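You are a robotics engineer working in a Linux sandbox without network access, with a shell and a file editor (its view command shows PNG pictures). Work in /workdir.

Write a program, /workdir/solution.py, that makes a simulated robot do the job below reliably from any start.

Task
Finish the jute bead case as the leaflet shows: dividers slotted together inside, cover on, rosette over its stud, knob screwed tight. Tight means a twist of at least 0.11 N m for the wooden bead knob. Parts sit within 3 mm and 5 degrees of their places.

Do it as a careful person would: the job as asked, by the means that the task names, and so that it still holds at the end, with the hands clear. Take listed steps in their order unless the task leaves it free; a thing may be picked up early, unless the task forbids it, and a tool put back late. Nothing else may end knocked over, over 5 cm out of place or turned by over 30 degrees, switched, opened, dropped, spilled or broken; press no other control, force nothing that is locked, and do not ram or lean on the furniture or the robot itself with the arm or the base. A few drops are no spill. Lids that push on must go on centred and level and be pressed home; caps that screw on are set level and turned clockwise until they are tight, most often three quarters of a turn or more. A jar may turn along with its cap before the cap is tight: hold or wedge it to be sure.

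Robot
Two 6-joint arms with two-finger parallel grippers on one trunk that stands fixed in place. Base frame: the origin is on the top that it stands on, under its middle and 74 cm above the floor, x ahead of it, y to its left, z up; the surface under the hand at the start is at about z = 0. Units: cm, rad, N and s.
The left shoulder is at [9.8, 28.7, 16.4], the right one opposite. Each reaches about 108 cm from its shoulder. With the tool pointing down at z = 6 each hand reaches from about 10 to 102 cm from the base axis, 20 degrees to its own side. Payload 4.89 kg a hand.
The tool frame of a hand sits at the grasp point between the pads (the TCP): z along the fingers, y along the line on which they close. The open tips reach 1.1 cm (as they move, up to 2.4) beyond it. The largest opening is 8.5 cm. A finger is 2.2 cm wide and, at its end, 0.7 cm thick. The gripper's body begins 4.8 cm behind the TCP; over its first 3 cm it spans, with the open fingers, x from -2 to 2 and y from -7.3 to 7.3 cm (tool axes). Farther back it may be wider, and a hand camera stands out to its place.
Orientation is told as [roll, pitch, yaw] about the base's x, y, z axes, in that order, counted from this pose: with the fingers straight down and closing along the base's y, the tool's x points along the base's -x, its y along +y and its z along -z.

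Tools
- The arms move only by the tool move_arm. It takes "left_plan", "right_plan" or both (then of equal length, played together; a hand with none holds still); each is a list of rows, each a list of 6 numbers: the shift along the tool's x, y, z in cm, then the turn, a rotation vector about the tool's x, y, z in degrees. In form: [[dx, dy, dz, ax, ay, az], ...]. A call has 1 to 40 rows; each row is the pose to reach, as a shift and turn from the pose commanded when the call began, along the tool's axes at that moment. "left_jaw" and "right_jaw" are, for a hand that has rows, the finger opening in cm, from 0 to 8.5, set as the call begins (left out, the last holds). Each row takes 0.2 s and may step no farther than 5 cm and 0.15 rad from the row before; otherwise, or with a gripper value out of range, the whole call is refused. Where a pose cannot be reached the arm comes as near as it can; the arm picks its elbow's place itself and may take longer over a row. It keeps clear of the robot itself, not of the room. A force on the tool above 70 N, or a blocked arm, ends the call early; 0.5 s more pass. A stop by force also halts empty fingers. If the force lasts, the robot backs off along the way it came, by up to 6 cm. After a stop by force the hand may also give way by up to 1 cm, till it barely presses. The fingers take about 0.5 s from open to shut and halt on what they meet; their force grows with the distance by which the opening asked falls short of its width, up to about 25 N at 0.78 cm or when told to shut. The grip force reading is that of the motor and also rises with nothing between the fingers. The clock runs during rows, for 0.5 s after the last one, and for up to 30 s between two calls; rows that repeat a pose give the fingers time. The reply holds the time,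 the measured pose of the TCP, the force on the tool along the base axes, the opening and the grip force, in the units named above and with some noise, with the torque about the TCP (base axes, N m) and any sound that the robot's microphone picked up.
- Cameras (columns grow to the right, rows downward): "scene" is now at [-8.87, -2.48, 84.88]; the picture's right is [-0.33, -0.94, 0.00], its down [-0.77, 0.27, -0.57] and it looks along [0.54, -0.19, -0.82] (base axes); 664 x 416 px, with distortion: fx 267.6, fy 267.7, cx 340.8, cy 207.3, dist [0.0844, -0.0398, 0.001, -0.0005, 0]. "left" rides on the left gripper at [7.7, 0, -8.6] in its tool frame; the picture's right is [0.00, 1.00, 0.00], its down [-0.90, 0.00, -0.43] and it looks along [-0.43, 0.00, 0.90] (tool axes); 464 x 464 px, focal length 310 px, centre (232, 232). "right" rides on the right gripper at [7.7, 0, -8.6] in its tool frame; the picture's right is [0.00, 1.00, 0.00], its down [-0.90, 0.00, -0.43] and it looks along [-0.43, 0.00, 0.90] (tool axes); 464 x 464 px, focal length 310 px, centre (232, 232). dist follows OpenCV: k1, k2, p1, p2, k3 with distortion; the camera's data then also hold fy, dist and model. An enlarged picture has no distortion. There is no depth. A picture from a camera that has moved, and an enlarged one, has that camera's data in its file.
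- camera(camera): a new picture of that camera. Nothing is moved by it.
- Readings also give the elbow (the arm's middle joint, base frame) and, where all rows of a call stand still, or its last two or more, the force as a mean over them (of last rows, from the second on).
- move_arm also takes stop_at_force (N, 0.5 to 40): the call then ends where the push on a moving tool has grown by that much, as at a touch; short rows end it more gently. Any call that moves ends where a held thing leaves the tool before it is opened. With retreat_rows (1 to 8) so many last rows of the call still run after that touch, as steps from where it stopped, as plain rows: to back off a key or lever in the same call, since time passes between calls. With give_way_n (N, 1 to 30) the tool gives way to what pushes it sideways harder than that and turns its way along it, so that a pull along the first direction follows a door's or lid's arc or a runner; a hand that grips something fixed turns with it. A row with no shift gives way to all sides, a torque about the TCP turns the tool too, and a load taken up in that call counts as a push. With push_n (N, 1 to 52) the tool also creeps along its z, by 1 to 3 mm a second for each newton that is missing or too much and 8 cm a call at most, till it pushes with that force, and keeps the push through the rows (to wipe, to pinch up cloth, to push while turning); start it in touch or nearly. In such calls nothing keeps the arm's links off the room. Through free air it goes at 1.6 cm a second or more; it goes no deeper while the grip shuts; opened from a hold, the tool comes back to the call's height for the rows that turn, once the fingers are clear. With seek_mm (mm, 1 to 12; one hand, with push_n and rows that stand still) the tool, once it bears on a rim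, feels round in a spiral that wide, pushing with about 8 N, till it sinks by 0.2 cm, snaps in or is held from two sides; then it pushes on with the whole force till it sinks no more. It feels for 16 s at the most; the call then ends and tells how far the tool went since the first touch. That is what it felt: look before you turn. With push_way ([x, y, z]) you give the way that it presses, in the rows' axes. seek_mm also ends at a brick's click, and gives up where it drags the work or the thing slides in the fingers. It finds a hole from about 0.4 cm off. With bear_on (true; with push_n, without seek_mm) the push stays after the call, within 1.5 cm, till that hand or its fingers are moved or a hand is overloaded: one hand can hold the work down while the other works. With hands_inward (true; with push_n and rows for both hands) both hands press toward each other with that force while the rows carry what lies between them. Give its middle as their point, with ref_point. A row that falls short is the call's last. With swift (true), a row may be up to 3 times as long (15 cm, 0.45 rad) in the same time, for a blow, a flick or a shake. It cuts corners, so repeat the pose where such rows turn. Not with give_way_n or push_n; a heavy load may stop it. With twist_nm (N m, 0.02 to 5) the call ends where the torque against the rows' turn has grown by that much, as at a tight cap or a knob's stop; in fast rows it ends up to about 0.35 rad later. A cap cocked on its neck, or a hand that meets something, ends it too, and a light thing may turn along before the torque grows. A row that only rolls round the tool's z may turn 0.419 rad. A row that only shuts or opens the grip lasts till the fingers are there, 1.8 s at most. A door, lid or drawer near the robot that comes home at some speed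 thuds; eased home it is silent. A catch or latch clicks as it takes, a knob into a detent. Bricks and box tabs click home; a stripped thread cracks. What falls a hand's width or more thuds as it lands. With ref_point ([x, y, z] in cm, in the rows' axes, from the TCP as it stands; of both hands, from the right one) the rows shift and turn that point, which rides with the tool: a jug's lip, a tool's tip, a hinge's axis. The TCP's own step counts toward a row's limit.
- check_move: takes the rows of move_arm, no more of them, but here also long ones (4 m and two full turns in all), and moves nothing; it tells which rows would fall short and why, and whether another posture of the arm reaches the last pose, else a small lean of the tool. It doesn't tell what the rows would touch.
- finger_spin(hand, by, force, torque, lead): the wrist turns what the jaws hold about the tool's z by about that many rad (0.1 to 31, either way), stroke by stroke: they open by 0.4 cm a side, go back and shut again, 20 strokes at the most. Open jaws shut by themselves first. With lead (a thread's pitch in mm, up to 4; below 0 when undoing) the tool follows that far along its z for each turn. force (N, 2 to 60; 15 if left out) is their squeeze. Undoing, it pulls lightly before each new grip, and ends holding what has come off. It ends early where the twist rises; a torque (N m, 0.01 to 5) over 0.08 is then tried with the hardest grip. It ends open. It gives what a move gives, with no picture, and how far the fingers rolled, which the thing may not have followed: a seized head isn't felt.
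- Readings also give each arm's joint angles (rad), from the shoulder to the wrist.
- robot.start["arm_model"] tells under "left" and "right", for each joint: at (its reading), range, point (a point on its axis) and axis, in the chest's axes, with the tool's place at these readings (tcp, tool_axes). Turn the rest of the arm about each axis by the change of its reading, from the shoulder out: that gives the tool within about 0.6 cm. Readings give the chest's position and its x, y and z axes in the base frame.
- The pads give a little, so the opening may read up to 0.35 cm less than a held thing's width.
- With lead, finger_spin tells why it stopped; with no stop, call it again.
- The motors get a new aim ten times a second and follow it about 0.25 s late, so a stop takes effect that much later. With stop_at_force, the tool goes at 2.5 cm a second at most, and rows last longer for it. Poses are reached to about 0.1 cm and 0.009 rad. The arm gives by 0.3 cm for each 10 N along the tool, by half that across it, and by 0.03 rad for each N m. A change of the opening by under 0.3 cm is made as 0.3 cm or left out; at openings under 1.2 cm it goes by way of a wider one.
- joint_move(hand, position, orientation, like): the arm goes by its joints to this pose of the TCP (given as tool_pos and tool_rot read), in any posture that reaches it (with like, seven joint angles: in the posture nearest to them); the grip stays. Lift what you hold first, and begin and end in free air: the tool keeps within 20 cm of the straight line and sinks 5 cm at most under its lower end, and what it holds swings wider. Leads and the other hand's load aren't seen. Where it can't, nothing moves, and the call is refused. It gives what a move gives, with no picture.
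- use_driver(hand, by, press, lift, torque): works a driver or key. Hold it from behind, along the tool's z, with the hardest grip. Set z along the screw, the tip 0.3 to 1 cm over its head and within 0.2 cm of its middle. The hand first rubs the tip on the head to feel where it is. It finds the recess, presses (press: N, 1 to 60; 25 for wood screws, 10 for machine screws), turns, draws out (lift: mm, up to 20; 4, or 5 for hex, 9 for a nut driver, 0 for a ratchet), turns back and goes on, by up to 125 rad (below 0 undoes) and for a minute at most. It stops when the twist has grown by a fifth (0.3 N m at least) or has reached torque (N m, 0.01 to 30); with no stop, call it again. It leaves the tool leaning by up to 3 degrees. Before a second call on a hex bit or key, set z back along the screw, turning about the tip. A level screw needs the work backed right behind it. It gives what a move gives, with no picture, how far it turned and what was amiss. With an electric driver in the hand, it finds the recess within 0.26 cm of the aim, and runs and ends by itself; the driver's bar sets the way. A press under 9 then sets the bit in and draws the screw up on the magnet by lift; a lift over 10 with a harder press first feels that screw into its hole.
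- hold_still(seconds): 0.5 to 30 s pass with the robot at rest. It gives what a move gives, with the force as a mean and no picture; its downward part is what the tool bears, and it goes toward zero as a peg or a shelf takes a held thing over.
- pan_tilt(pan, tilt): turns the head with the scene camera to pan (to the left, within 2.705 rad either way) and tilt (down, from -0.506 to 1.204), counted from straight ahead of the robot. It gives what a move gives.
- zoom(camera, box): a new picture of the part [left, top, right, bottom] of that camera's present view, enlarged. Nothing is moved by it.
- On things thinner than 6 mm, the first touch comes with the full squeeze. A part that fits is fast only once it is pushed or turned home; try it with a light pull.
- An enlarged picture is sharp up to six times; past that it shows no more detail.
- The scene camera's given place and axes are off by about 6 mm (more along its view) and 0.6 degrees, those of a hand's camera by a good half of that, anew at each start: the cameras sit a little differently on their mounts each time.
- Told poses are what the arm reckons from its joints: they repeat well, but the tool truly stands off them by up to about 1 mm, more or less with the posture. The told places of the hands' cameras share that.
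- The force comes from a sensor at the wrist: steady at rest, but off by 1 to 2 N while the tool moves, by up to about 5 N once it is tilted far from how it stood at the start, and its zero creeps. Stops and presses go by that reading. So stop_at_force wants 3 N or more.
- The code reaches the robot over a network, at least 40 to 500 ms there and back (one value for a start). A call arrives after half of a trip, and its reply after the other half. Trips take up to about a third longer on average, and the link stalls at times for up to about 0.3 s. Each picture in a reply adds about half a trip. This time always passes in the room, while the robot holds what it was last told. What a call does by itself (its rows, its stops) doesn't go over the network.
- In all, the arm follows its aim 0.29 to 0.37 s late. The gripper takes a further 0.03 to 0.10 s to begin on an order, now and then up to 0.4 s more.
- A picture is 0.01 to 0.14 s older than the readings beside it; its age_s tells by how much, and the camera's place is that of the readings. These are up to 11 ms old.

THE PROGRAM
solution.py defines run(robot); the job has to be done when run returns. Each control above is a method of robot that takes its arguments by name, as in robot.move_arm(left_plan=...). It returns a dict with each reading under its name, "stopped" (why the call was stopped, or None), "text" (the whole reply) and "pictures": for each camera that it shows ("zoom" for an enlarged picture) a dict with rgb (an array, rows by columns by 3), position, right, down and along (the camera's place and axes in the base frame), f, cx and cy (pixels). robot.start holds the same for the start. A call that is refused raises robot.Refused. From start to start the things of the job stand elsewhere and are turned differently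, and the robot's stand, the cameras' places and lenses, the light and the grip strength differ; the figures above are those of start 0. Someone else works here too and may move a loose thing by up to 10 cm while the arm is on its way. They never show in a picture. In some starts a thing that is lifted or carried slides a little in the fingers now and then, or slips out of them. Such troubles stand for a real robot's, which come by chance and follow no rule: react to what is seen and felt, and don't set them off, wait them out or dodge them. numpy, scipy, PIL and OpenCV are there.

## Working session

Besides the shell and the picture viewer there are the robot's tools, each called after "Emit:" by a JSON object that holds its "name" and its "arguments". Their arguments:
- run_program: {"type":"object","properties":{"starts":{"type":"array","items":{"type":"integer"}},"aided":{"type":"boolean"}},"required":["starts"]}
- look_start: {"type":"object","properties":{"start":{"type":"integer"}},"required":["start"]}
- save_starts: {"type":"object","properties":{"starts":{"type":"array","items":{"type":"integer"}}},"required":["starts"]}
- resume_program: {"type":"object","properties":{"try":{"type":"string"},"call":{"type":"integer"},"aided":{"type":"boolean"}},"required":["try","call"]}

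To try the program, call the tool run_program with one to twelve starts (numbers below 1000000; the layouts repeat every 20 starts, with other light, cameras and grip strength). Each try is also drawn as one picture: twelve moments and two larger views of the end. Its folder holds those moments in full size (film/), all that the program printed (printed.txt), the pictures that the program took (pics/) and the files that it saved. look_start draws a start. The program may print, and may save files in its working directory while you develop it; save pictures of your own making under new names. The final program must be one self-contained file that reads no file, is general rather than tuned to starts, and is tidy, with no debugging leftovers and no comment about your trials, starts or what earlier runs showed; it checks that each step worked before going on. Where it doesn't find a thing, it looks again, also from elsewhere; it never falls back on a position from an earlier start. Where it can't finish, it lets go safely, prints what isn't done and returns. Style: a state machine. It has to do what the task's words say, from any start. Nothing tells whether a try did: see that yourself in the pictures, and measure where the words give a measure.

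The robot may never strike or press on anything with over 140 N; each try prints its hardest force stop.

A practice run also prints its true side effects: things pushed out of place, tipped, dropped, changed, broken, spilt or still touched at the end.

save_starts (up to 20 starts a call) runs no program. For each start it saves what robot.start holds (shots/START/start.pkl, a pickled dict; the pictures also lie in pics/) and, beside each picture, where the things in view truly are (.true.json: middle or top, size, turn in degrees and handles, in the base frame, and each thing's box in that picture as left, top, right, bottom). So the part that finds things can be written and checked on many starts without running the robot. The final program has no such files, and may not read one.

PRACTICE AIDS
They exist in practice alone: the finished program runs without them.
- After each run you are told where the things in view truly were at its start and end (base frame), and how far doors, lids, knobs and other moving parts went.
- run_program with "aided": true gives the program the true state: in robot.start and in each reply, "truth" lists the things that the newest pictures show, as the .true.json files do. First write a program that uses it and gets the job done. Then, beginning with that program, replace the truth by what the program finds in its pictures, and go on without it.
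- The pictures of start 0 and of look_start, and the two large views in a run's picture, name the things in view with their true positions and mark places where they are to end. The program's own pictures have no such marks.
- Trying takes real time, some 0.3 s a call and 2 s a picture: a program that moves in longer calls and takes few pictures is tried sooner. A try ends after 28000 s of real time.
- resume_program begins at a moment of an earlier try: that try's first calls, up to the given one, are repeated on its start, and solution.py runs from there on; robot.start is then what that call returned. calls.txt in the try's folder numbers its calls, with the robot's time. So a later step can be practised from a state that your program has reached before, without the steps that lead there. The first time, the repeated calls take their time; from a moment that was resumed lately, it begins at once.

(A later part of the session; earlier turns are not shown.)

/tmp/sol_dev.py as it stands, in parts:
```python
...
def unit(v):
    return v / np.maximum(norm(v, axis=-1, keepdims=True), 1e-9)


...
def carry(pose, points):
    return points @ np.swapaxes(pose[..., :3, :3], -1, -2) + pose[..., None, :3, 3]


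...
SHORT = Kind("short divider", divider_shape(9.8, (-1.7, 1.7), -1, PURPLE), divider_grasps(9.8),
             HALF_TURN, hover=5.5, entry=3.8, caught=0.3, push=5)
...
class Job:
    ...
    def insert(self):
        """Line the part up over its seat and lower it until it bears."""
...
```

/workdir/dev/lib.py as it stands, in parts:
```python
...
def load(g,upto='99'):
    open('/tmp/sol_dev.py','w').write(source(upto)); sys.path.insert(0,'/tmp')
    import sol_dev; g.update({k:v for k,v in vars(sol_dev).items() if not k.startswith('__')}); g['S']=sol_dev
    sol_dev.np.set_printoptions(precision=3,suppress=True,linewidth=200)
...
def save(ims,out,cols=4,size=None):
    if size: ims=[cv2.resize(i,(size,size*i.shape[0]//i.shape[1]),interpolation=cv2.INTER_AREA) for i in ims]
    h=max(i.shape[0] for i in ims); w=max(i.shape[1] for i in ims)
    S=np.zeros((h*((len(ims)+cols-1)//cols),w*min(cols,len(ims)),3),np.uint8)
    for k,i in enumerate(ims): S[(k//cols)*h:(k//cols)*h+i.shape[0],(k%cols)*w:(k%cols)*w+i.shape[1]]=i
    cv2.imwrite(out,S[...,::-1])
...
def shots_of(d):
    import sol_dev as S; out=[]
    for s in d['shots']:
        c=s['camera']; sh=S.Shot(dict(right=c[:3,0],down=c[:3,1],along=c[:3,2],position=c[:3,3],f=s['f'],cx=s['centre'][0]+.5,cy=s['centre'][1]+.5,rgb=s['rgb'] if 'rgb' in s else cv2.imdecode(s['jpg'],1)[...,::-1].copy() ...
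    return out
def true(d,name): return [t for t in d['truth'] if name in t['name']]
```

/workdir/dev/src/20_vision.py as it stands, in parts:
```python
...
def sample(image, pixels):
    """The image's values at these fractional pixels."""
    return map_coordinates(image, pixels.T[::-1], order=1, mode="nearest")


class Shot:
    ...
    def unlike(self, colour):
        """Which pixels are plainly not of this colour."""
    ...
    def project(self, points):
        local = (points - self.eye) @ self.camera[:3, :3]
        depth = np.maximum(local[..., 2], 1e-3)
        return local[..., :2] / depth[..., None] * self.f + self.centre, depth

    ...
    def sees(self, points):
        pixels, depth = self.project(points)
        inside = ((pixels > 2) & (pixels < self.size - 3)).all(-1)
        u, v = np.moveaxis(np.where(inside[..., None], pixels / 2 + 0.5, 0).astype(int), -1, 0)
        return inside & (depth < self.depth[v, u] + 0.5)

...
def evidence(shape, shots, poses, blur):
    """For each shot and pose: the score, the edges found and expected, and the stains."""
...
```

```bash
cd /workdir && cat dev/src/70*
```

```text
# ---------------------------------------------------------------------- the state machine

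STANDOFF = 5.0  # from where a grasp is checked and approached
BACK_OFF = shift(z=-np.linspace(0, STANDOFF, 5))
STEEPEST = 65  # degrees that a hand may lean
MEETING_POINT = (22, 0, 14)  # where a part changes hands
SETBACKS_PER_PART = 4


class Job:
    """Each state is a method that returns the next state."""

    def __init__(self, robot):
        self.robot, self.cell = robot, Cell(robot)
        self.part = self.arm = self.grasp = self.goal = None
        self.doubted, self.setbacks = [], Counter()

    def run(self):
        state = self.survey
        while state:
            try:
                state = state()
            except (Setback, self.robot.Refused) as trouble:
                state = self.after(trouble)

    def after(self, trouble):
        """The state in which to go on after a setback."""
        print(f"Setback: {trouble}")
        self.setbacks[self.part] += 1
        if isinstance(trouble, Dropped):
            return self.note_drop
        if self.spent:
            return self.give_up
        if not self.part:
            return self.survey
        return self.carry_over if self.holder else self.find

    @property
    def spent(self):
        return self.setbacks[self.part] > SETBACKS_PER_PART

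    @property
    def holder(self):
        return next((arm for arm in self.cell.arms if arm.part), None)

    # ---- getting to know the table

    def overview(self, arm, x, y):
        """A picture from high up."""
        goals = tool_pose((x, y, 36), np.array([0, 30, -30]), 5)
        if self.cell.travel(arm, goals[self.cell.gaps(arm, goals, alone=True) > 1]) is None:
            raise Setback(f"the {arm.side} arm found no way to a place over the table")
        return self.cell.shoot(arm)

    def survey(self):
        """Find the case and the leaflet from above."""
        cell, attempt = self.cell, self.setbacks[None]
        cell.board = cell.leaflet = None
        for arm in cell.arms:
            arm.slide(shift(z=max(37 - arm.aim[2, 3], 0)) @ arm.aim, jaw=8.5)
        x, y = 36 + 5 * (-1) ** attempt * (attempt > 0), 19 + 4 * (attempt % 3)
        shots = [self.overview(arm, x, np.copysign(y, arm.base[1])) for arm in cell.arms]
        grid = level_poses(np.arange(18, 46), np.arange(-20, 21), 0, range(0, 180, 6))
        case = max((best_level(CASE, [shot], grid, 0.45)[0] for shot in shots),
                   key=lambda fit: fit.score)
        grid = level_poses(np.arange(36, 62, 1.2), np.arange(-36, 37, 1.2), 0, range(-24, 25, 3))
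        leaflet = best_level(LEAFLET, shots, grid, 0.6)[0]
        if case.support < 0.5:
            raise Setback("the case was not found")
        racked = [sum(scores(replace(part.kind.shape, colour=()), shots, pose[None], 0.4)[0]
                      for part, pose in zip(cell.parts, self.racked(board)))
                  for board in case.pose @ HALF_TURN]
        cell.board = case.pose @ HALF_TURN[np.argmax(racked)]
        cell.leaflet = leaflet.pose if leaflet.support > 0.4 else None
        return self.calibrate

    @staticmethod
    def racked(board):
        return board @ shift(np.array(RACKS), 0, BOARD_TOP + 1.9) @ turn(Z, 90)

    def calibrate(self):
        """Look at the case's rim from several sides with each hand's camera."""
        cell, boards = self.cell, []
        middle = cell.board[:3, 3] + Z * RIM
        for arm in cell.arms[::-1]:
            cell.park(cell.other(arm))
            inward, shots, arm.cast = -np.sign(arm.base[1]), [], 0.0
            for yaw, pitch, distance in ((90, -5, 24), (0, 10, 20), (-90, 15, 22), (-20, -15, 26)):
                tools = tool_pose((0, 0, 0), inward * yaw + np.array([0, 20, -20]), pitch)
                cameras = tools @ arm.lens
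                rays = cameras[:, :3, :3] @ unit(np.array([0, -0.15, 1]))
                tools[:, :3, 3] = middle - distance * rays - cameras[:, :3, 3]
                if cell.travel(arm, tools[cell.gaps(arm, tools) > 1.5]) is not None:
                    shots.append(cell.shoot(arm).expect(NO_BOXES))
            arm.mount, board = calibrate(shots, cell.board)
            arm.cast = colour_cast([shot.expect(cell.things()) for shot in shots], board)
            boards.append(board)
        cell.board = nudged(boards[0], difference(*boards) / 2)
        return self.take_stock

    def take_stock(self):
        """Note roughly where every part lies, so that the hands keep clear of it."""
        cell = self.cell
        for part, pose in zip(cell.parts, self.racked(cell.board)):
            part.pose = pose
        beside = carry(cell.board, np.array([(-26, 0, 2)]))
        points = beside + ring(12, 0, count=8)[:, :3]
        shots = self.views(None, points, 40, 44, 2)
        for part in cell.parts[len(RACKS):]:
            fits = self.spot(part, shots)
            part.pose = fits[0].pose if fits and fits[0].seen else None
            part.near = beside[0]
        return self.next_part

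    def next_part(self):
        self.part = next((part for part in self.cell.parts if not part.done), None)
        return self.find if self.part else self.finish

    # ---- finding a part

    def spot(self, part, shots, guess=None):
        """Where the part may lie, going by these shots; the best fit comes first."""
        shape = part.kind.shape
        if not shape.sides:
            seeds = [round_poses(shape, shots)]
        else:
            seeds = [flat_poses(shape, shots) if guess is None else NO_BOXES]
        if guess is not None:
            seeds.append(scatter(guess, leeway(0.4, 4), 600))
        elif part.kind is LID:
            grid = level_poses(np.arange(15, 52), np.arange(-55, 56), BOARD_TOP + 0.7,
                               range(0, 180, 6))
            grid = grid[np.any([shot.sees(grid[:, :3, 3] + Z) for shot in shots], 0)]
            seeds.append(np.reshape([fit.pose for fit in best_level(shape, shots, grid, 0.45)],
                                    (-1, 4, 4)))
        return resting_fits(self.cell, part, shots, np.concatenate(seeds))

    def views(self, part, points, radius, distance, count, face=None, shots=()):
        """Pictures of the points from different sides, by the nearer hand if it can."""
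        cell, shots = self.cell, list(shots)
        for arm in cell.nearest_first(np.mean(points, 0)):
            while len(shots) < count:
                eyes = [shot.eye for shot in shots] + self.doubted
                shot = cell.look(arm, points, radius, distance, eyes, 45, [part], face)
                if not shot:
                    break
                shots.append(self.registered(shot))
        return shots

    def registered(self, shot):
        """The shot, with its camera's pose corrected by the case or by the cover on it."""
        cell = self.cell
        if cell.cover.done:
            return register(shot, COVER, cell.cover.pose)
        return shot if self.part is cell.cover else register(shot, CASE, cell.board)

    def examine(self, part, guess):
        """Look closely at where the part may be, and again while in doubt; tell if it is there."""
        shape, shots = part.kind.shape, []
        for _ in range(3):
            shots = self.views(part, shape.landmarks(guess), shape.radius + 2.5,
                               17 + 0.6 * shape.radius, max(len(shots) + 1, 2),
                               part.kind.face(guess), shots)
            fits = self.spot(part, shots, guess) if len(shots) > 1 else []
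            if not fits or fits[0].support < 0.5:
                return False
            best, moved = fits[0], norm((fits[0].pose - guess)[:3, 3]) > 2
            guess, shots = best.pose, [] if moved else shots
            if best.seen and best.support > 0.8 and not moved:
                break
        if best.seen:
            part.pose = spun_level(best.pose) if part.on else best.pose
        return best.seen

    def find(self):
        """Make sure of the part where it was last seen."""
        part = self.part
        if part.pose is None:
            return self.search
        if self.examine(part, part.pose):
            return self.judge
        part.near, part.pose = part.pose[:3, 3], None
        return self.search

    def search(self):
        """Look round where the part was last, and then over the rest of the table."""
        part = self.part
        grid = sorted(itertools.product((20, 40), range(-44, 45, 22)),
                      key=lambda spot: norm(spot - part.near[:2]))
        for x, y in [part.near[:2], *grid]:
            points = (x, y, 3) + ring(7, 0, count=8)[:, :3]
            shots = self.views(part, points, 16, 30, 3)
            for fit in self.spot(part, shots)[:2]:
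                if fit.support > 0.5 and fit.stained < 0.5 and self.examine(part, fit.pose):
                    return self.judge
        raise Setback(f"the {part.kind.name} was not found")

    def offset(self, part):
        """How far the part lies from its place, in cm and in degrees."""
        place = nearest_place(part, part.pose, self.cell.place_of(part))
        step = difference(part.pose, place)
        return norm(step[:3]), np.degrees(norm(step[3:]))

    def judge(self):
        """Decide what is left to do with a part that has just been seen."""
        part = self.part
        distance, angle = self.offset(part)
        if part.kind is BEAD:
            return self.screw if distance < BEAD.thread + 0.3 and angle < 15 else self.reach
        return self.tick_off if distance < 0.25 and angle < (8 if part.on else 4) else self.reach

    def tick_off(self):
        part = self.part
        distance, angle = self.offset(part)
        print(f"The {part.kind.name} is seen {10 * distance:.1f} mm and {angle:.1f} degrees "
              "from its place.")
        part.pose, part.done = nearest_place(part, part.pose, self.cell.place_of(part)), True
        return self.next_part

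    # ---- taking a part

    def placings(self, arm, grip, opening):
        """Tool poses that put the part in its place when held so, the easiest first."""
        cell, part = self.cell, self.part
        tools = shift(z=part.kind.thread) @ cell.place_of(part) @ part.kind.symmetries @ inv(grip)
        tools = tools[lean_of(tools) < STEEPEST]
        for height in (0, part.kind.hover):
            gaps = cell.gaps(arm, shift(z=height) @ tools, gripper_boxes(opening), [part], True)
            tools = tools[gaps > 0.1]
        turning = norm(difference(arm.aim, tools)[:, 3:], axis=1)
        return tools[np.argsort(arm.strain(tools) + turning / 2)]

    def handovers(self, giver, grip, opening):
        """Ways to pass the part on: where it is held out, and the other hand's grasp of it."""
        cell, part, taker = self.cell, self.part, self.cell.other(giver)
        in_the_way = np.concatenate(inv(grip) @ BACK_OFF[:, None] @ gripper_boxes(opening))
        hands = np.array([np.concatenate(grasp.tool @ BACK_OFF[::2, None] @ gripper_boxes(grasp.opening))
                          for grasp in part.kind.grasps])
        apart = np.concatenate([clearance(some, in_the_way, 2.5) for some in np.array_split(hands, 20)])
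        for index in np.argsort([grasp.cost for grasp in part.kind.grasps] - 6 * apart):
            grasp = part.kind.grasps[index]
            tools = np.array([inv(grip), grasp.tool])
            if (apart[index] < 0.4 or degrees_between(*tools[:, :3, 2]) > 2 * STEEPEST
                    or not len(self.placings(taker, inv(grasp.tool), grasp.opening))):
                continue
            upright = frame(axes=rotation(swing(unit(tools[:, :3, 2].sum(0)), -Z)))
            poses = shift(*MEETING_POINT) @ ANY_TURN @ upright
            giving, taking = poses @ tools[0], poses @ tools[1]
            room = np.min([cell.gaps(giver, giving, gripper_boxes(opening), [part], True),
                           cell.gaps(taker, taking, gripper_boxes(grasp.opening), [part], True),
                           clearance(giver.posture(giving)[0], taker.posture(taking)[0], 4) - 2], 0)
            outward = giving[:, 1, 2] * np.sign(giver.base[1])
            costs = 4 * outward + giver.strain(giving) / 2 + taker.strain(taking) / 2
            if (room > 1).any():
                yield poses[np.where(room > 1, costs, np.inf).argmin()], grasp

    def grasps(self, arm):
        """The grasps for which this arm has room, the easiest first."""
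        cell, part = self.cell, self.part
        tools = part.pose @ np.array([grasp.tool for grasp in part.kind.grasps])
        costs = [grasp.cost for grasp in part.kind.grasps] + lean_of(tools) / 12 + arm.strain(tools)
        for index in np.argsort(costs):
            grasp, way = part.kind.grasps[index], tools[index] @ BACK_OFF
            if lean_of(way[0]) < STEEPEST and all(
                    cell.gaps(arm, poses, gripper_boxes(opening), [part], True).min() > 0
                    for poses, opening in ((way, grasp.opening), (way[:1], grasp.width))):
                yield grasp

    def reach(self):
        """Bring a hand to a grasp that lets it place the part, or pass it on, or at least shift it."""
        cell, part = self.cell, self.part
        arms = cell.nearest_first(part.pose[:3, 3])
        tests = ((lambda *hold: len(self.placings(*hold)), 40),
                 (lambda *hold: next(self.handovers(*hold), None), 3))
        for (test, count), arm in itertools.product(tests, arms):
            useful = (grasp for grasp in self.grasps(arm)
                      if test(arm, inv(grasp.tool), grasp.opening))
            if self.approach(arm, part.pose, list(itertools.islice(useful, count))):
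                return self.close
        for arm in arms:
            from_above = sorted(self.grasps(arm), key=lambda grasp: round(grasp.tool[2, 2], 2))
            if self.approach(arm, part.pose, from_above[::len(from_above) // 40 + 1]):
                return self.close
        raise Setback(f"no hand can get at the {part.kind.name}")

    def approach(self, arm, pose, grasps):
        """Go to just short of one of the grasps; tell if there was a way."""
        goals = [pose @ grasp.tool @ BACK_OFF[-1] for grasp in grasps]
        index = self.cell.travel(arm, goals, grasps[0].opening, STANDOFF) if grasps else None
        if index is not None:
            self.arm, self.grasp = arm, grasps[index]
        return index is not None

    def close(self):
        """Make sure that the part is still there, take it, and lift it clear."""
        cell, part, arm, grasp, giver = self.cell, self.part, self.arm, self.grasp, self.holder
        shape, name = part.kind.shape, part.kind.name
        guess = giver.load if giver else part.pose
        shots = [cell.shoot(each, guess[:3, 3], shape.radius + 1, [part])
                 for each in (arm, giver) if each]
        for shot in shots if giver else ():
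            shot.squeeze = giver.squeeze()
        play = leeway(0.3, 5) if giver else leeway((0.2, 0.2, 0.04), (0.7, 0.7, 1.5))
        fit = fit_near(shape, shots, guess, play, 1500)
        if not fit.seen:
            raise Setback(f"the {name} is no longer where it was seen")
        goal = fit.pose @ grasp.tool
        arm.slide(goal @ shift(z=-3), jaw=grasp.opening)
        arm.slide(goal @ shift(z=grasp.feel), 0.35, stop_at_force=4)
        reached = (inv(arm.tool) @ goal)[2, 3] < 0.4
        if reached:
            arm.set_jaw(grasp.closed)
        if not reached or not 0.15 < arm.width - grasp.closed < 1.4:
            arm.set_jaw(grasp.opening)
            arm.slide(arm.aim @ BACK_OFF[-1])
            raise Setback(f"the fingers did not get hold of the {name}")
        aside = (inv(fit.pose) @ arm.tool)[:3, 3] - grasp.tool[:3, 3]
        pose = fit.pose @ frame(grasp.tool[:3, 1] * (aside @ grasp.tool[:3, 1]))
        if giver:
            giver.let_go()
        arm.take_up(part, pose, grasp)
        part.pose = None
        if giver:
            giver.slide(giver.aim @ BACK_OFF[-1] @ BACK_OFF[-1])
            cell.park(giver)
        else:
            rise = max(LOW_THINGS - lowest(arm.tool @ arm.hand_boxes()), part.kind.entry + 1)
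            arm.slide(shift(z=rise) @ arm.aim, 1.5)
        return self.carry_over

    def hand_over(self):
        """Hold the part out, and bring the other hand to a grasp that lets it place the part."""
        cell, giver = self.cell, self.holder
        taker = cell.other(giver)
        for pose, grasp in itertools.islice(self.handovers(giver, giver.grip, giver.grasp.opening), 4):
            cell.park(taker)
            if (cell.travel(giver, [pose @ inv(giver.grip)]) is not None
                    and self.approach(taker, giver.load, [grasp])):
                return self.close
        return self.set_down

    def note_drop(self):
        """Draw back from where the part fell."""
        arm = self.holder
        self.part.near = arm.let_go()[:3, 3]
        arm.slide(shift(z=6) @ arm.aim, jaw=8.5)
        return self.give_up if self.spent else self.search

    def set_down(self):
        """Put the part on an open spot, as near the right way up as can be, to take it anew."""
        cell, part, arm = self.cell, self.part, self.holder
        self.setbacks[part] += 1
        boxes = arm.hand_boxes()
        tools = tool_pose((0, 0, 0), *combos(range(-180, 180, 30), range(-80, 81, 10)))
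        centred = frame(-(tools @ arm.grip)[:, :3, 3]) @ tools
        raised = shift(z=2 - lowest(centred[:, None] @ boxes)) @ centred
        tools = np.concatenate(cell.open_spots(arm.tool[:3, 3])[:6, None] @ raised)
        tools = tools[cell.gaps(arm, tools, alone=True) > 1]
        tools = tools[np.argsort(part.kind.tilt(tools @ arm.grip) / 10 + lean_of(tools) / 30
                                 + arm.strain(tools))]
        if cell.travel(arm, tools[:36:3]) is None:
            raise Setback(f"there is no way to a spot for the {part.kind.name}")
        arm.slide(shift(z=-2.4) @ arm.aim, 0.4, stop_at_force=3)
        part.pose = arm.let_go()
        arm.slide(shift(z=2) @ arm.aim @ BACK_OFF[-1], 2.0)
        return self.give_up if self.spent else self.find

    # ---- putting it in its place

    def carry_over(self):
        """Carry the part to just over its place; beside the stud, so that this stays in view."""
        cell, part, arm = self.cell, self.part, self.holder
        aside = part.kind.shape.radius + 0.8 if part.on else 0
        goals = [shift(*(-aside * unit(tool[:2, 0])), part.kind.hover) @ tool
                 for tool in self.placings(arm, arm.grip, arm.grasp.opening)[:8]]
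        if not goals or cell.travel(arm, goals) is None:
            return self.hand_over
        return self.align

    def measure(self):
        """See from both hands how the part is held; gives its place as the holding hand sees it."""
        cell, part, arm = self.cell, self.part, self.holder
        shape, flat = part.kind.shape, part.kind in DIVIDERS
        seat, base = (STUD, part.on.pose) if part.on else (CASE, cell.board)
        points = np.vstack([shape.landmarks(arm.load), seat.landmarks(base)])
        middle = (points.min(0) + points.max(0)) / 2
        radius = norm(points - middle, axis=1).max() + 1
        eyes = [(arm.tool @ arm.lens)[:3, 3]] + self.doubted
        side = cell.look(cell.other(arm), points, radius, 26, eyes, 55, [part.on],
                         part.kind.face(arm.load) if flat else None)
        if not side:
            raise Setback(f"the other hand can't get a view of the {part.kind.name}")
        arm.follow(arm.aim[None])
        own = cell.shoot(arm, middle, radius, [part.on])
        covering = np.concatenate([arm.load @ shape.boxes, cell.things([part.on])])
        fit = fit_near(seat, [own.expect(covering)], base,
                       leeway((0.15, 0.15, 0.03), (0.05, 0.05, 0.3)))
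        base = fit.pose if fit.seen else base
        register(side.expect(covering), seat, base)
        shots = [shot.expect(cell.things()) for shot in (own, side)]
        for shot in shots:
            shot.squeeze = arm.squeeze()
        turns = (1, 8, 1) if flat else (2, 20, 3) if part.on else (1.5, 6, 6)
        play = leeway((0.5, 0.06, 0.5), turns, arm.tool[:3, :3])
        fit = fit_near(shape, shots, arm.load, play, 3000)
        if not fit.seen:
            self.doubted = [side.eye]
            raise Setback(f"the {part.kind.name} is not seen in the hand")
        arm.grip = inv(arm.tool) @ fit.pose
        return base @ part.place

    def align(self):
        """Measure the part in the hand, and work out the tool pose that seats it."""
        part, arm = self.part, self.holder
        place = self.measure()
        seat = shift(z=part.kind.thread) @ nearest_place(part, arm.load, place)
        self.goal, self.doubted = seat @ inv(arm.grip), []
        if norm(difference(arm.aim, self.goal)[3:]) > 0.17:
            raise Setback(f"the {part.kind.name} has turned in the hand")
        return self.insert

    def insert(self):
        """Line the part up over its seat and lower it until it bears."""
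        part, arm, kind = self.part, self.holder, self.part.kind
        above = shift(z=kind.hover) @ self.goal
        if norm(difference(arm.aim, above)[3:]) > 0.04:
            arm.slide(shift(z=0.7) @ arm.aim)
        for _ in range(3):
            arm.slide(above, 1.5)
            if norm((arm.load - above @ arm.grip)[:2, 3]) < 0.06:
                break
        for push in (kind.push, 2.5 * kind.push):
            arm.slide(shift(z=-0.5) @ self.goal, 0.2 if part.on else 0.3, stop_at_force=push)
            height = arm.tool[2, 3] - self.goal[2, 3]
            if height < 0.15 or height > kind.entry - 0.4:
                break
        if height > kind.caught and part.on:
            arm.follow(arm.aim[None], push_n=6, seek_mm=3, push_way=list(-arm.aim[2, :3]))
            height = arm.tool[2, 3] - self.goal[2, 3]
        if height > kind.caught:
            arm.slide(above, 1.0)
            raise Setback(f"the {kind.name} stuck {height:.1f} cm over its seat")
        return self.release

    def release(self):
        arm = self.arm = self.holder
        self.part.pose = arm.let_go()
        arm.slide(shift(z=2) @ arm.aim @ shift(z=-3), 2.0)
        return self.check

    def check(self):
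        """Look from both hands at the part that has been let go."""
        cell, part = self.cell, self.part
        shape = part.kind.shape
        middle, radius = (part.pose, 4) if part.on else (cell.board @ shift(z=RIM), 10)
        shots = [self.registered(cell.shoot(arm, middle[:3, 3], radius, [part]))
                 for arm in cell.arms]
        fit = fit_near(shape, shots, part.pose, leeway(0.3, 3))
        if fit.seen:
            part.pose = fit.pose
        if not fit.seen or self.judge() == self.reach:
            raise Setback(f"the {part.kind.name} is not seen in its place")
        return self.judge

    def screw(self):
        """Take the knob from straight above and turn it until it is tight."""
        cell, part = self.cell, self.part
        centre = np.append(cell.place_of(part)[:2, 3], part.pose[2, 3])
        tool = tool_pose(centre + Z * (fingertip(2.4) - 0.6))
        for arm in cell.nearest_first(centre):
            cell.park(cell.other(arm))
            if cell.travel(arm, [shift(z=3) @ tool], 3.8, 3) is not None:
                break
        else:
            raise Setback("no hand can get over the knob")
        arm.slide(tool, 0.4, stop_at_force=5)
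        for _ in range(5):
            reply = self.robot.finger_spin(hand=arm.side, by=25, force=15, torque=TWIST, lead=1.0)
            arm.took(reply)
            if reply["stopped"]:
                break
        arm.set_jaw(4.0)
        arm.slide(shift(z=5) @ arm.aim, 2.0)
        if not self.examine(part, cell.place_of(part)) or self.offset(part)[0] > 0.25:
            raise Setback("the knob is not seen all the way down")
        if "rose to the torque" not in (reply["stopped"] or ""):
            raise Setback("the knob is not tight yet")
        print(f"The knob has been tightened to {TWIST} N m.")
        return self.tick_off

    # ---- ending

    def give_up(self):
        """Put down what is held, as long as that is possible."""
        if self.holder and self.setbacks[self.part] < SETBACKS_PER_PART + 3:
            return self.set_down
        return self.finish

    def finish(self):
        """Draw both hands back, and tell how far the job has got."""
        left = ", ".join(part.kind.name for part in self.cell.parts if not part.done)
        print(f"Not done: {left}." if left else "The bead case is finished.")
        for arm in self.cell.arms * 2:
            with suppress(Setback, self.robot.Refused):
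                self.cell.park(arm)


def run(robot):
    Job(robot).run()
```

```bash
cd /workdir && cat dev/wrap.py dev/build.sh dev/lib.py dev/resume.py; ls dev data runs
```

```text
# ===================== DEV WRAPPER =====================
import pickle as _pk, sys as _sys, time as _time, traceback as _tb, contextlib as _cl
np.set_printoptions(precision=2,suppress=True,linewidth=220)
class _Rec:
    def __init__(s,robot): s._r=robot; s.start=robot.start; s.Refused=robot.Refused; s.calls=[]; s.last=robot.start; s.truth=robot.start.get('truth'); s.t=0
    def __getattr__(s,name):
        def call(**kw):
            hook=globals().get('_before')
            if hook: hook(s,name,kw)
            try: r=getattr(s._r,name)(**kw)
            except s.Refused as e:
                s.calls.append((name,kw,str(e))); print('   REFUSED',name,e); raise
            s.calls.append((name,kw,{k:({c:{a:b for a,b in p.items() if a!='rgb'} for c,p in v.items()} if k=='pictures' else v) for k,v in r.items()}))
            s.truth=r.get('truth',s.truth); s.t=r.get('t',s.t)
            if name not in('camera','zoom','check_move'):
                ex=[l for l in r['text'].split('\n') if not l.startswith(('t:','left_','right_','chest','head','left joints','right joints'))]
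                h=kw.get('hand') or ('left' if 'left_plan' in kw else 'right')
                if ex or r['stopped']: print(f'   #{len(s.calls)}',name,h,r[h+'_tool_pos'],'F',r[h+'_wrist_force'],'w',r[h+'_gripper_width'],r['stopped'] or '',' | '.join(ex)[:160].replace('the force on the tool changed by as much as was asked; commanded pose now lies on the row\'s line','touch'))
            elif name=='check_move' and 'every row' not in r['text']: print(f'   #{len(s.calls)} check',r['text'][:110].replace('\n',' '))
            return r
        return call
_REC=None; _FITS=[]; _SNAP=[]
def _snap(j,nm):
    c=j.cell; ix=lambda p:None if p is None else c.parts.index(p); g=lambda x:x and dict(vars(x))
    return _pk.dumps(dict(n=len(_REC.calls),state=nm,board=c.board,leaflet=c.leaflet,parts=[(p.pose,p.near,p.done) for p in c.parts],part=ix(j.part),arm=j.arm and c.arms.index(j.arm),grasp=g(j.grasp),goal=j.goal,
      arms=[dict(mount=a.mount,cast=a.cast,aim=a.aim,jaw=a.jaw,tool=a.tool,width=a.width,part=ix(a.part),grip=a.grip,grasp=g(a.grasp),least_width=a.least_width) for a in c.arms]))
def _restore(j,s):
    c=j.cell; P=lambda i:None if i is None else c.parts[i]; G=lambda d:d and Grasp(**{k:d.get(k,0) for k in Grasp.__dataclass_fields__})
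    c.board,c.leaflet=s['board'],s['leaflet']
    for p,v in zip(c.parts,s['parts']): p.pose,p.near,p.done=v
    for a,d in zip(c.arms,s['arms']): vars(a).update(d); a.part=P(d['part']); a.grasp=G(d['grasp'])
    j.part,j.arm,j.grasp,j.goal=P(s['part']),None if s['arm'] is None else c.arms[s['arm']],G(s['grasp']),s['goal']
    return getattr(j,s['state'])
def _name(shape):
    for n,s in (('long',LONG.shape),('short',SHORT.shape),('cover',COVER),('rosette',ROSETTE),('knob',KNOB),('jute',CASE),('leaflet',LEAFLET),('stud',STUD)):
        if shape is s or (shape.boxes is s.boxes and len(s.boxes)): return n
    return '?'
def _err(n,pose):
    c=pose[:3,3]+pose[:3,2]*{'cover':1.6,'stud':1.6,'jute':3.5,'leaflet':13.3}.get(n,0)+pose[:3,0]*{'leaflet':9.5}.get(n,0)
    T=[t for t in (_REC.truth or []) if {'stud':'cover','jute':'jute bead case'}.get(n,n) in t['name']]
    s=f'{c} tilt {degrees_between(pose[:3,2],Z):.1f} yaw {np.degrees(np.arctan2(pose[1,0],pose[0,0])):.1f}'
    if T:
        t=min(T,key=lambda t:norm(c-t['centre'])); s+=f"  ERR {c-t['centre']} true tilt {t['tilt']} yaw {t['yaw']:.0f}"
    return s
def _note(tag,shape,shots,f):
    n=_name(shape)
    print(f'   #{len(_REC.calls)} f{len(_FITS)} {tag} {n} x{len(shots)}',f'sup {f.support:.2f} st {f.stained:.2f} {np.round(f.found).astype(int)}/{np.round(f.expected).astype(int)}{"" if f.seen else " UNSEEN"} sc {f.score:.0f} {_err(n,f.pose)}' if f else None)
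    hook=globals().get('_onfit')
    if hook: hook(len(_FITS),tag,shape,shots,f)
    _FITS.append(None)
def _patch():
    g=globals()
    fn=g['fit_near']
    def fit_near(shape,shots,*a,**k):
        f=fn(shape,shots,*a,**k); who=_sys._getframe(1).f_code.co_name
        if who not in('calibrate','<listcomp>','register'): _note(who,shape,shots,f)
        return f
    g['fit_near']=fit_near
    bl=g['best_level']
    def best_level(shape,shots,*a,**k):
        f=bl(shape,shots,*a,**k); _note('level',shape,shots,f[0]); return f
    g['best_level']=best_level
    cal=g['calibrate']
    def calibrate(shots,board):
        m,b=cal(shots,board); s=to_step(m); print('   mount',len(shots),s[:3],np.degrees(s[3:]),'board',_err('jute',b)); return m,b
    g['calibrate']=calibrate
    cc=g['colour_cast']
    def colour_cast(*a):
        c=cc(*a); print('   cast',c); return c
    g['colour_cast']=colour_cast
    sp=Job.spot
    def spot(self,part,shots,*a,**k):
        f=sp(self,part,shots,*a,**k); _note('spot '+str([int(g.score) for g in f]),part.kind.shape,shots,f[0] if f else None); return f
    Job.spot=spot
    for nm,f in list(vars(Job).items()):
        if callable(f) and nm in _STATES:
            def mk(f,nm):
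                def w(self):
                    print(f'[{nm}] {self.part.kind.name if self.part else ""} #{len(_REC.calls)} t={_REC.t} cpu={_time.process_time()-_T0:.0f}')
                    _SNAP.append(_snap(self,nm))
                    hook=globals().get('_onstate')
                    return (hook and hook(self,nm)) or f(self)
                return w
            setattr(Job,nm,mk(f,nm))
_STATES='survey calibrate take_stock find search reach close note_drop carry_over align insert release check screw finish give_up hand_over press tighten review nudge set_down'.split()
_run=run
def run(robot):
    global _REC,_T0
    _T0=_time.process_time(); _REC=_Rec(robot); _patch()
    if '_RESUME' in globals():
        st,snap=_pk.loads(_RESUME)
        for p in st['pictures'].values(): p['rgb']=np.zeros((464,464,3),np.uint8)
        _REC.start=st; first=Job.survey
        def survey(self): Job.survey=first; return _restore(self,snap)
        Job.survey=survey
    with open('log.txt','w',buffering=1) as f, _cl.redirect_stdout(f):
        try: _run(_REC)
        except Exception: _tb.print_exc(file=f)
    st={k:({c:{a:b for a,b in p.items() if a!='rgb'} for c,p in v.items()} if k=='pictures' else v) for k,v in _REC.start.items()}
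    _pk.dump(_SNAP,open('snap.pkl','wb'))
    _pk.dump((st,_REC.calls),open('calls.pkl','wb'))
    L=open('log.txt').read().split('\n')
    print('setbacks',sum(l.startswith('Setback') for l in L),'|',[l for l in L if l][-1][:150])
#!/bin/sh
# build.sh final | dev [extra hook file]
cd /workdir
if [ "$1" = final ]; then cat dev/src/*.py > solution.py; else cat dev/src/*.py dev/wrap.py $2 > solution.py; fi
python3 -m pyflakes solution.py 2>/dev/null | head; python3 -c "import ast;ast.parse(open('solution.py').read())"
import sys,glob,pickle,time,types
sys.path.insert(0,'/workdir/dev')
def source(upto='99'):
    return ''.join(open(f).read() for f in sorted(glob.glob('/workdir/dev/src/*.py')) if f.split('/')[-1][:2]<=upto)
def load(g,upto='99'):
    open('/tmp/sol_dev.py','w').write(source(upto)); sys.path.insert(0,'/tmp')
    import sol_dev; g.update({k:v for k,v in vars(sol_dev).items() if not k.startswith('__')}); g['S']=sol_dev
    sol_dev.np.set_printoptions(precision=3,suppress=True,linewidth=200)
import numpy as np, cv2
def overlay(shot,items,edges=None,scale=1):
    im=cv2.resize(shot.rgb,None,fx=scale,fy=scale,interpolation=cv2.INTER_CUBIC)
    if edges is not None:
        e=shot.edge_map(edges)
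        for (u,v),w in zip(e.points[:-1],e.weight): im[min(int((v+.5)*scale),im.shape[0]-1),min(int((u+.5)*scale),im.shape[1]-1)]=(0,int(255*w),255)
    for shape,pose in items:
        n,p,a,g,q,c,l=shot.match(shape,pose[None],0.04)
        for (u,v),qq in zip((shot.project(p@shot.squeeze[:3,:3].T+shot.squeeze[:3,3])[0]+.5)*scale-.5,q/np.maximum(l,1e-6)): cv2.circle(im,(int(u*16),int(v*16)),22,(0,255,0) if qq>.3 else (255,0,0),-1,cv2.LINE_AA,4)
    return im
def save(ims,out,cols=4,size=None):
    if size: ims=[cv2.resize(i,(size,size*i.shape[0]//i.shape[1]),interpolation=cv2.INTER_AREA) for i in ims]
    h=max(i.shape[0] for i in ims); w=max(i.shape[1] for i in ims)
    S=np.zeros((h*((len(ims)+cols-1)//cols),w*min(cols,len(ims)),3),np.uint8)
    for k,i in enumerate(ims): S[(k//cols)*h:(k//cols)*h+i.shape[0],(k%cols)*w:(k%cols)*w+i.shape[1]]=i
    cv2.imwrite(out,S[...,::-1])
def sub(f,a,b):
    f=glob.glob(f'/workdir/dev/src/{f}*')[0] if f.isdigit() else f
    s=open(f).read(); assert s.count(a)==1,(f,a,s.count(a)); open(f,'w').write(s.replace(a,b))
def between(f,a,b,new):
    f=glob.glob(f'/workdir/dev/src/{f}*')[0] if f.isdigit() else f
    s=open(f).read(); i=s.index(a); j=s.index(b,i) if b else len(s); open(f,'w').write(s[:i]+new+s[j:])
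def shots_of(d):
    import sol_dev as S; out=[]
    for s in d['shots']:
        c=s['camera']; sh=S.Shot(dict(right=c[:3,0],down=c[:3,1],along=c[:3,2],position=c[:3,3],f=s['f'],cx=s['centre'][0]+.5,cy=s['centre'][1]+.5,rgb=s['rgb'] if 'rgb' in s else cv2.imdecode(s['jpg'],1)[...,::-1].copy()),cast=s.get('cast',0),screens=s['screens']); sh.depth=np.float32(s['depth']); sh.squeeze=s.get('squeeze',np.eye(4)); out.append(sh)
    return out
def true(d,name): return [t for t in d['truth'] if name in t['name']]
"""resume.py RUN STATE PARTINDEX [nth] [hookfile]: build solution.py to resume at that state; prints the call number"""
import sys,pickle,os,subprocess
sys.path.insert(0,'/workdir/dev')
run,state,part=sys.argv[1:4]; nth=int(sys.argv[4]) if len(sys.argv)>4 else 0
if not os.path.exists(run+'/snap.pkl'): sys.exit('no snap')
snaps=[pickle.loads(s) for s in pickle.load(open(run+'/snap.pkl','rb'))]
st,calls=pickle.load(open(run+'/calls.pkl','rb'))
s=[x for x in snaps if x['state']==state and x['part']==int(part)][nth]
off=sum(1 for l in open(run+'/calls.txt') if l[0].isdigit())-len(calls)
open('/tmp/hook_res.py','w').write('_RESUME='+repr(pickle.dumps((st,s)))+'\n'+(open(sys.argv[5]).read() if len(sys.argv)>5 else ''))
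subprocess.run(['/workdir/dev/build.sh','dev','/tmp/hook_res.py']); print('resume',run,'call',s['n']+off,'(offset',off,')')
data:
018_start0.pkl
018_start2.pkl
018_start3.pkl
020_start2.pkl
020_start4.pkl
020_start5.pkl
020_start6.pkl
cov7.pkl

dev:
base.py
build.sh
c1.py
c2.py
c3.py
d1.py
d2.py
d3.py
d4.py
d5.py
d6.py
ex1.py
ex10.py
ex2.py
ex3.py
ex4.py
ex5.py
ex6.py
ex7.py
ex8.py
ex9.py
f1.py
f2.py
g1.py
g2.py
geo.py
grab.py
k1.py
k2.py
k3.py
lib.py
log.sh
mount1.pkl
mounts.pkl
r1.py
r2.py
r3.py
replay.py
resume.py
sb.sh
sheet.py
snap.py
src
t1.py
t2.py
v1.py
v2.py
v3.py
v4.py
wrap.py

runs:
002_start1
003_start1
004_start1
005_start1
006_start1
007_start1
008_start0
008_start2
008_start3
008_start4
008_start5
008_start6
008_start7
008_start8
009_start1
010_start1
011_start1
012_start7
013_start9
014_start1
014_start7
015_start7
015_start9
016_start2
016_start8
017_start2
017_start8
018_start0
018_start2
018_start3
019_start0
020_start2
020_start4
020_start5
020_start6
```

```bash
cd /workdir && cat dev/k3.py; cat dev/sb.sh dev/log.sh; cat dev/replay.py | head -50
```

```text
import sys; sys.path.insert(0,'dev')
import lib,pickle,cv2,glob
lib.load(globals())
SH=dict(long=LONG.shape,short=SHORT.shape,rosette=ROSETTE,knob=KNOB)
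out={}
for f in sorted(glob.glob('data/0*.pkl')):
    D=pickle.load(open(f,'rb'))
    # two casts per run from the first check
    d=next(d for d in D.values() if d['tag'] in('check','measure')); cs=[]
    for i,d in D.items():
        if d['pose'] is None or d['name'] not in SH: continue
        T=lib.true(d,d['name'])
        if not T: continue
        good=min(norm(d['pose'][:3,3]-t['centre']) for t in T)<.35
        shots=lib.shots_of(d)
        for s in shots:
            B=carry(d['board'],np.array([(x,y,.9) for x in range(-36,37,2) for y in(-9.5,-8,8,9.5)])); B=B[s.sees(B)]
            if len(B)>3: cs.append(np.array([0]+[np.median(sample(s.colours[...,k],s.project(B)[0])) for k in(1,2)]))
            s.colours=s.colours-np.float32(cs[-1] if len(B)>3 else np.median(cs,0) if cs else 0)
        e=evidence(SH[d['name']],shots,d['pose'][None],.05).sum(1)[:,0]
        out.setdefault((d['name'],good),[]).append(round(e[3]/(e[4]+4),2))
for k,v in sorted(out.items()): print(k,len(v),np.array(sorted(v))[-8:] if k[1] else np.array(sorted(v)))
#!/bin/sh
# sb.sh N RUN...: each setback with the N lines before it
n=$1; shift
for r in "$@"; do echo "=== $r"; W=${W:-170} dev/log.sh $r | sed 's/hand would fall short: row [0-9, ]*(row [0-9]*://' | grep -E -B$n 'Setback|Traceback|Error|Not done|REFUSED' | grep -v '^--'; done
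#!/bin/sh
sed -e 's/stopped in row \([0-9]*\) ([a-z]* hand): the force on the tool changed by.*/touch r\1/' -e 's/stopped in row [0-9]* ([a-z]* hand): the held thing left.*/LEFT TOOL/' -e 's/  */ /g' -e 's/\[ /[/g' -e 's/ \]/]/g' -e 's/ true tilt/ T/' -e 's/ cpu=[0-9]*//' -e 's/move_arm //' "$1/log.txt" | grep -v 'measure jute' | awk '/^\[/{printf "%s%s ", (p?"":""), $1; p=1; next}{print; p=0}' | cut -c1-${W:-190}
"""replay.py RUN [--cur] [fit numbers to draw...]; replays a recorded run, saving chosen fits to /tmp/fit_N.pkl and pics/a.png"""
import re,sys,os,glob,pickle,types,numpy as np,cv2
sys.path.insert(0,'/workdir/dev')
import lib
class End(BaseException): pass
class Fake:
    class Refused(Exception): pass
    def __init__(s,run):
        s.run=run; st,s.calls=pickle.load(open(run+'/calls.pkl','rb')); s.n=0; s.files=sorted((f for f in glob.glob(run+'/pics/*.png') if re.match(r'\d+_(left|right|zoom|scene).png',os.path.basename(f)) and not os.path.basename(f).startswith('000')),key=lambda f:int(os.path.basename(f).split('_')[0])); s.start=s.fill(st,0)
    def fill(s,r,n):
        r=dict(r); r['pictures']={c:dict(p,rgb=cv2.imread(s.files.pop(0))[...,::-1].copy() if n else np.zeros((464,464,3),np.uint8)) for c,p in r.get('pictures',{}).items()}; return r
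    def __getattr__(s,name):
        def call(**kw):
            if s.n>=len(s.calls) or s.calls[s.n][0]!=name: print('REPLAY ENDS at',s.n,name); raise End
            r=s.calls[s.n][2]; s.n+=1
            if isinstance(r,str): raise s.Refused(r)
            return s.fill(r,s.n)
        return call
def replay(run,cur=False,onfit=None,onstate=None):
    run=os.path.abspath(run)
    src=lib.source()+open('/workdir/dev/wrap.py').read() if cur else open(run+'/solution.py').read()
    tmp='/tmp/rp%d'%os.getpid(); os.makedirs(tmp,exist_ok=True); open(tmp+'/sol_rp.py','w').write(src); sys.path.insert(0,tmp); sys.modules.pop('sol_rp',None); sys.dont_write_bytecode=True
    import sol_rp as m
    if onfit: m._onfit=onfit
    if onstate:
        old=getattr(m,'_onstate',None); m._onstate=lambda j,n: onstate(j,n) or (old and old(j,n))
    cwd=os.getcwd(); os.chdir(tmp)
    try: m.run(Fake(run))
    except End: pass
    finally: os.chdir(cwd)
    return m
if __name__=='__main__':
    want=[int(a) for a in sys.argv[2:] if a.isdigit()]; ims=[]
    def onfit(i,tag,shape,shots,f):
        if i in want:
            for s in shots:
                im=lib.overlay(s,[(shape,f.pose)] if f else []); cv2.putText(im,f'f{i} {tag}',(3,14),0,.5,(255,255,0)); ims.append(im)
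            if i==max(want): raise End
    replay(sys.argv[1],'--cur' in sys.argv,onfit)
    if ims: lib.save(ims,'pics/a.png',4)
```

```bash
cd /workdir && cat > dev/k4.py <<'E'
import sys; sys.path.insert(0,'dev')
import lib,pickle,cv2,glob
lib.load(globals())
res=[]
for f in sorted(glob.glob('data/0*.pkl')):
    D=pickle.load(open(f,'rb')); cs=[]
    for i,d in D.items():
        if d['pose'] is None or d['name']!='short': continue
        T=lib.true(d,d['name'])
        if not T or min(norm(d['pose'][:3,3]-t['centre']) for t in T)>.35: continue
        shots=lib.shots_of(d)
        for s in shots:
            B=carry(d['board'],np.array([(x,y,.9) for x in range(-36,37,2) for y in(-9.5,-8,8,9.5)])); B=B[s.sees(B)]
            if len(B)>3: cs.append(np.array([0]+[np.median(sample(s.colours[...,k],s.project(B)[0])) for k in(1,2)]))
            s.colours=s.colours-np.float32(cs[-1] if len(B)>3 else np.median(cs,0) if cs else 0)
        e=evidence(SHORT.shape,shots,d['pose'][None],.05).sum(1)[:,0]
        res.append((e[3]/(e[4]+4),f,i,d['tag'],shots,d['pose']))
res.sort(key=lambda r:-r[0]); ims=[]
for r in res[:4]:
    print(r[:4])
    for s in r[4][:2]:
        im=s.rgb.copy(); sh=SHORT.shape; p=carry(r[5],sh.skin[:,:3]); n=sh.skin[:,6:9]@r[5][:3,:3].T
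        ok=(np.sum(unit(s.eye-p)*n,-1)>.3)&s.sees(p)
        for u,v in np.rint(s.project(p[ok])[0]).astype(int):
            cv2.circle(im,(u,v),3,(255,0,0) if s.unlike(sh.colour)[v,u] else (0,255,0),1)
        ims.append(im)
lib.save(ims,'pics/a.png',4,380)
E
python3 dev/k4.py
```

```text
(np.float64(0.3125), 'data/018_start0.pkl', 22, 'spot [53]')
(np.float64(0.3125), 'data/018_start0.pkl', 27, 'spot [52]')
(np.float64(0.3125), 'data/018_start3.pkl', 20, 'spot [48, 26, 13]')
(np.float64(0.3125), 'data/018_start3.pkl', 25, 'spot [54]')
```

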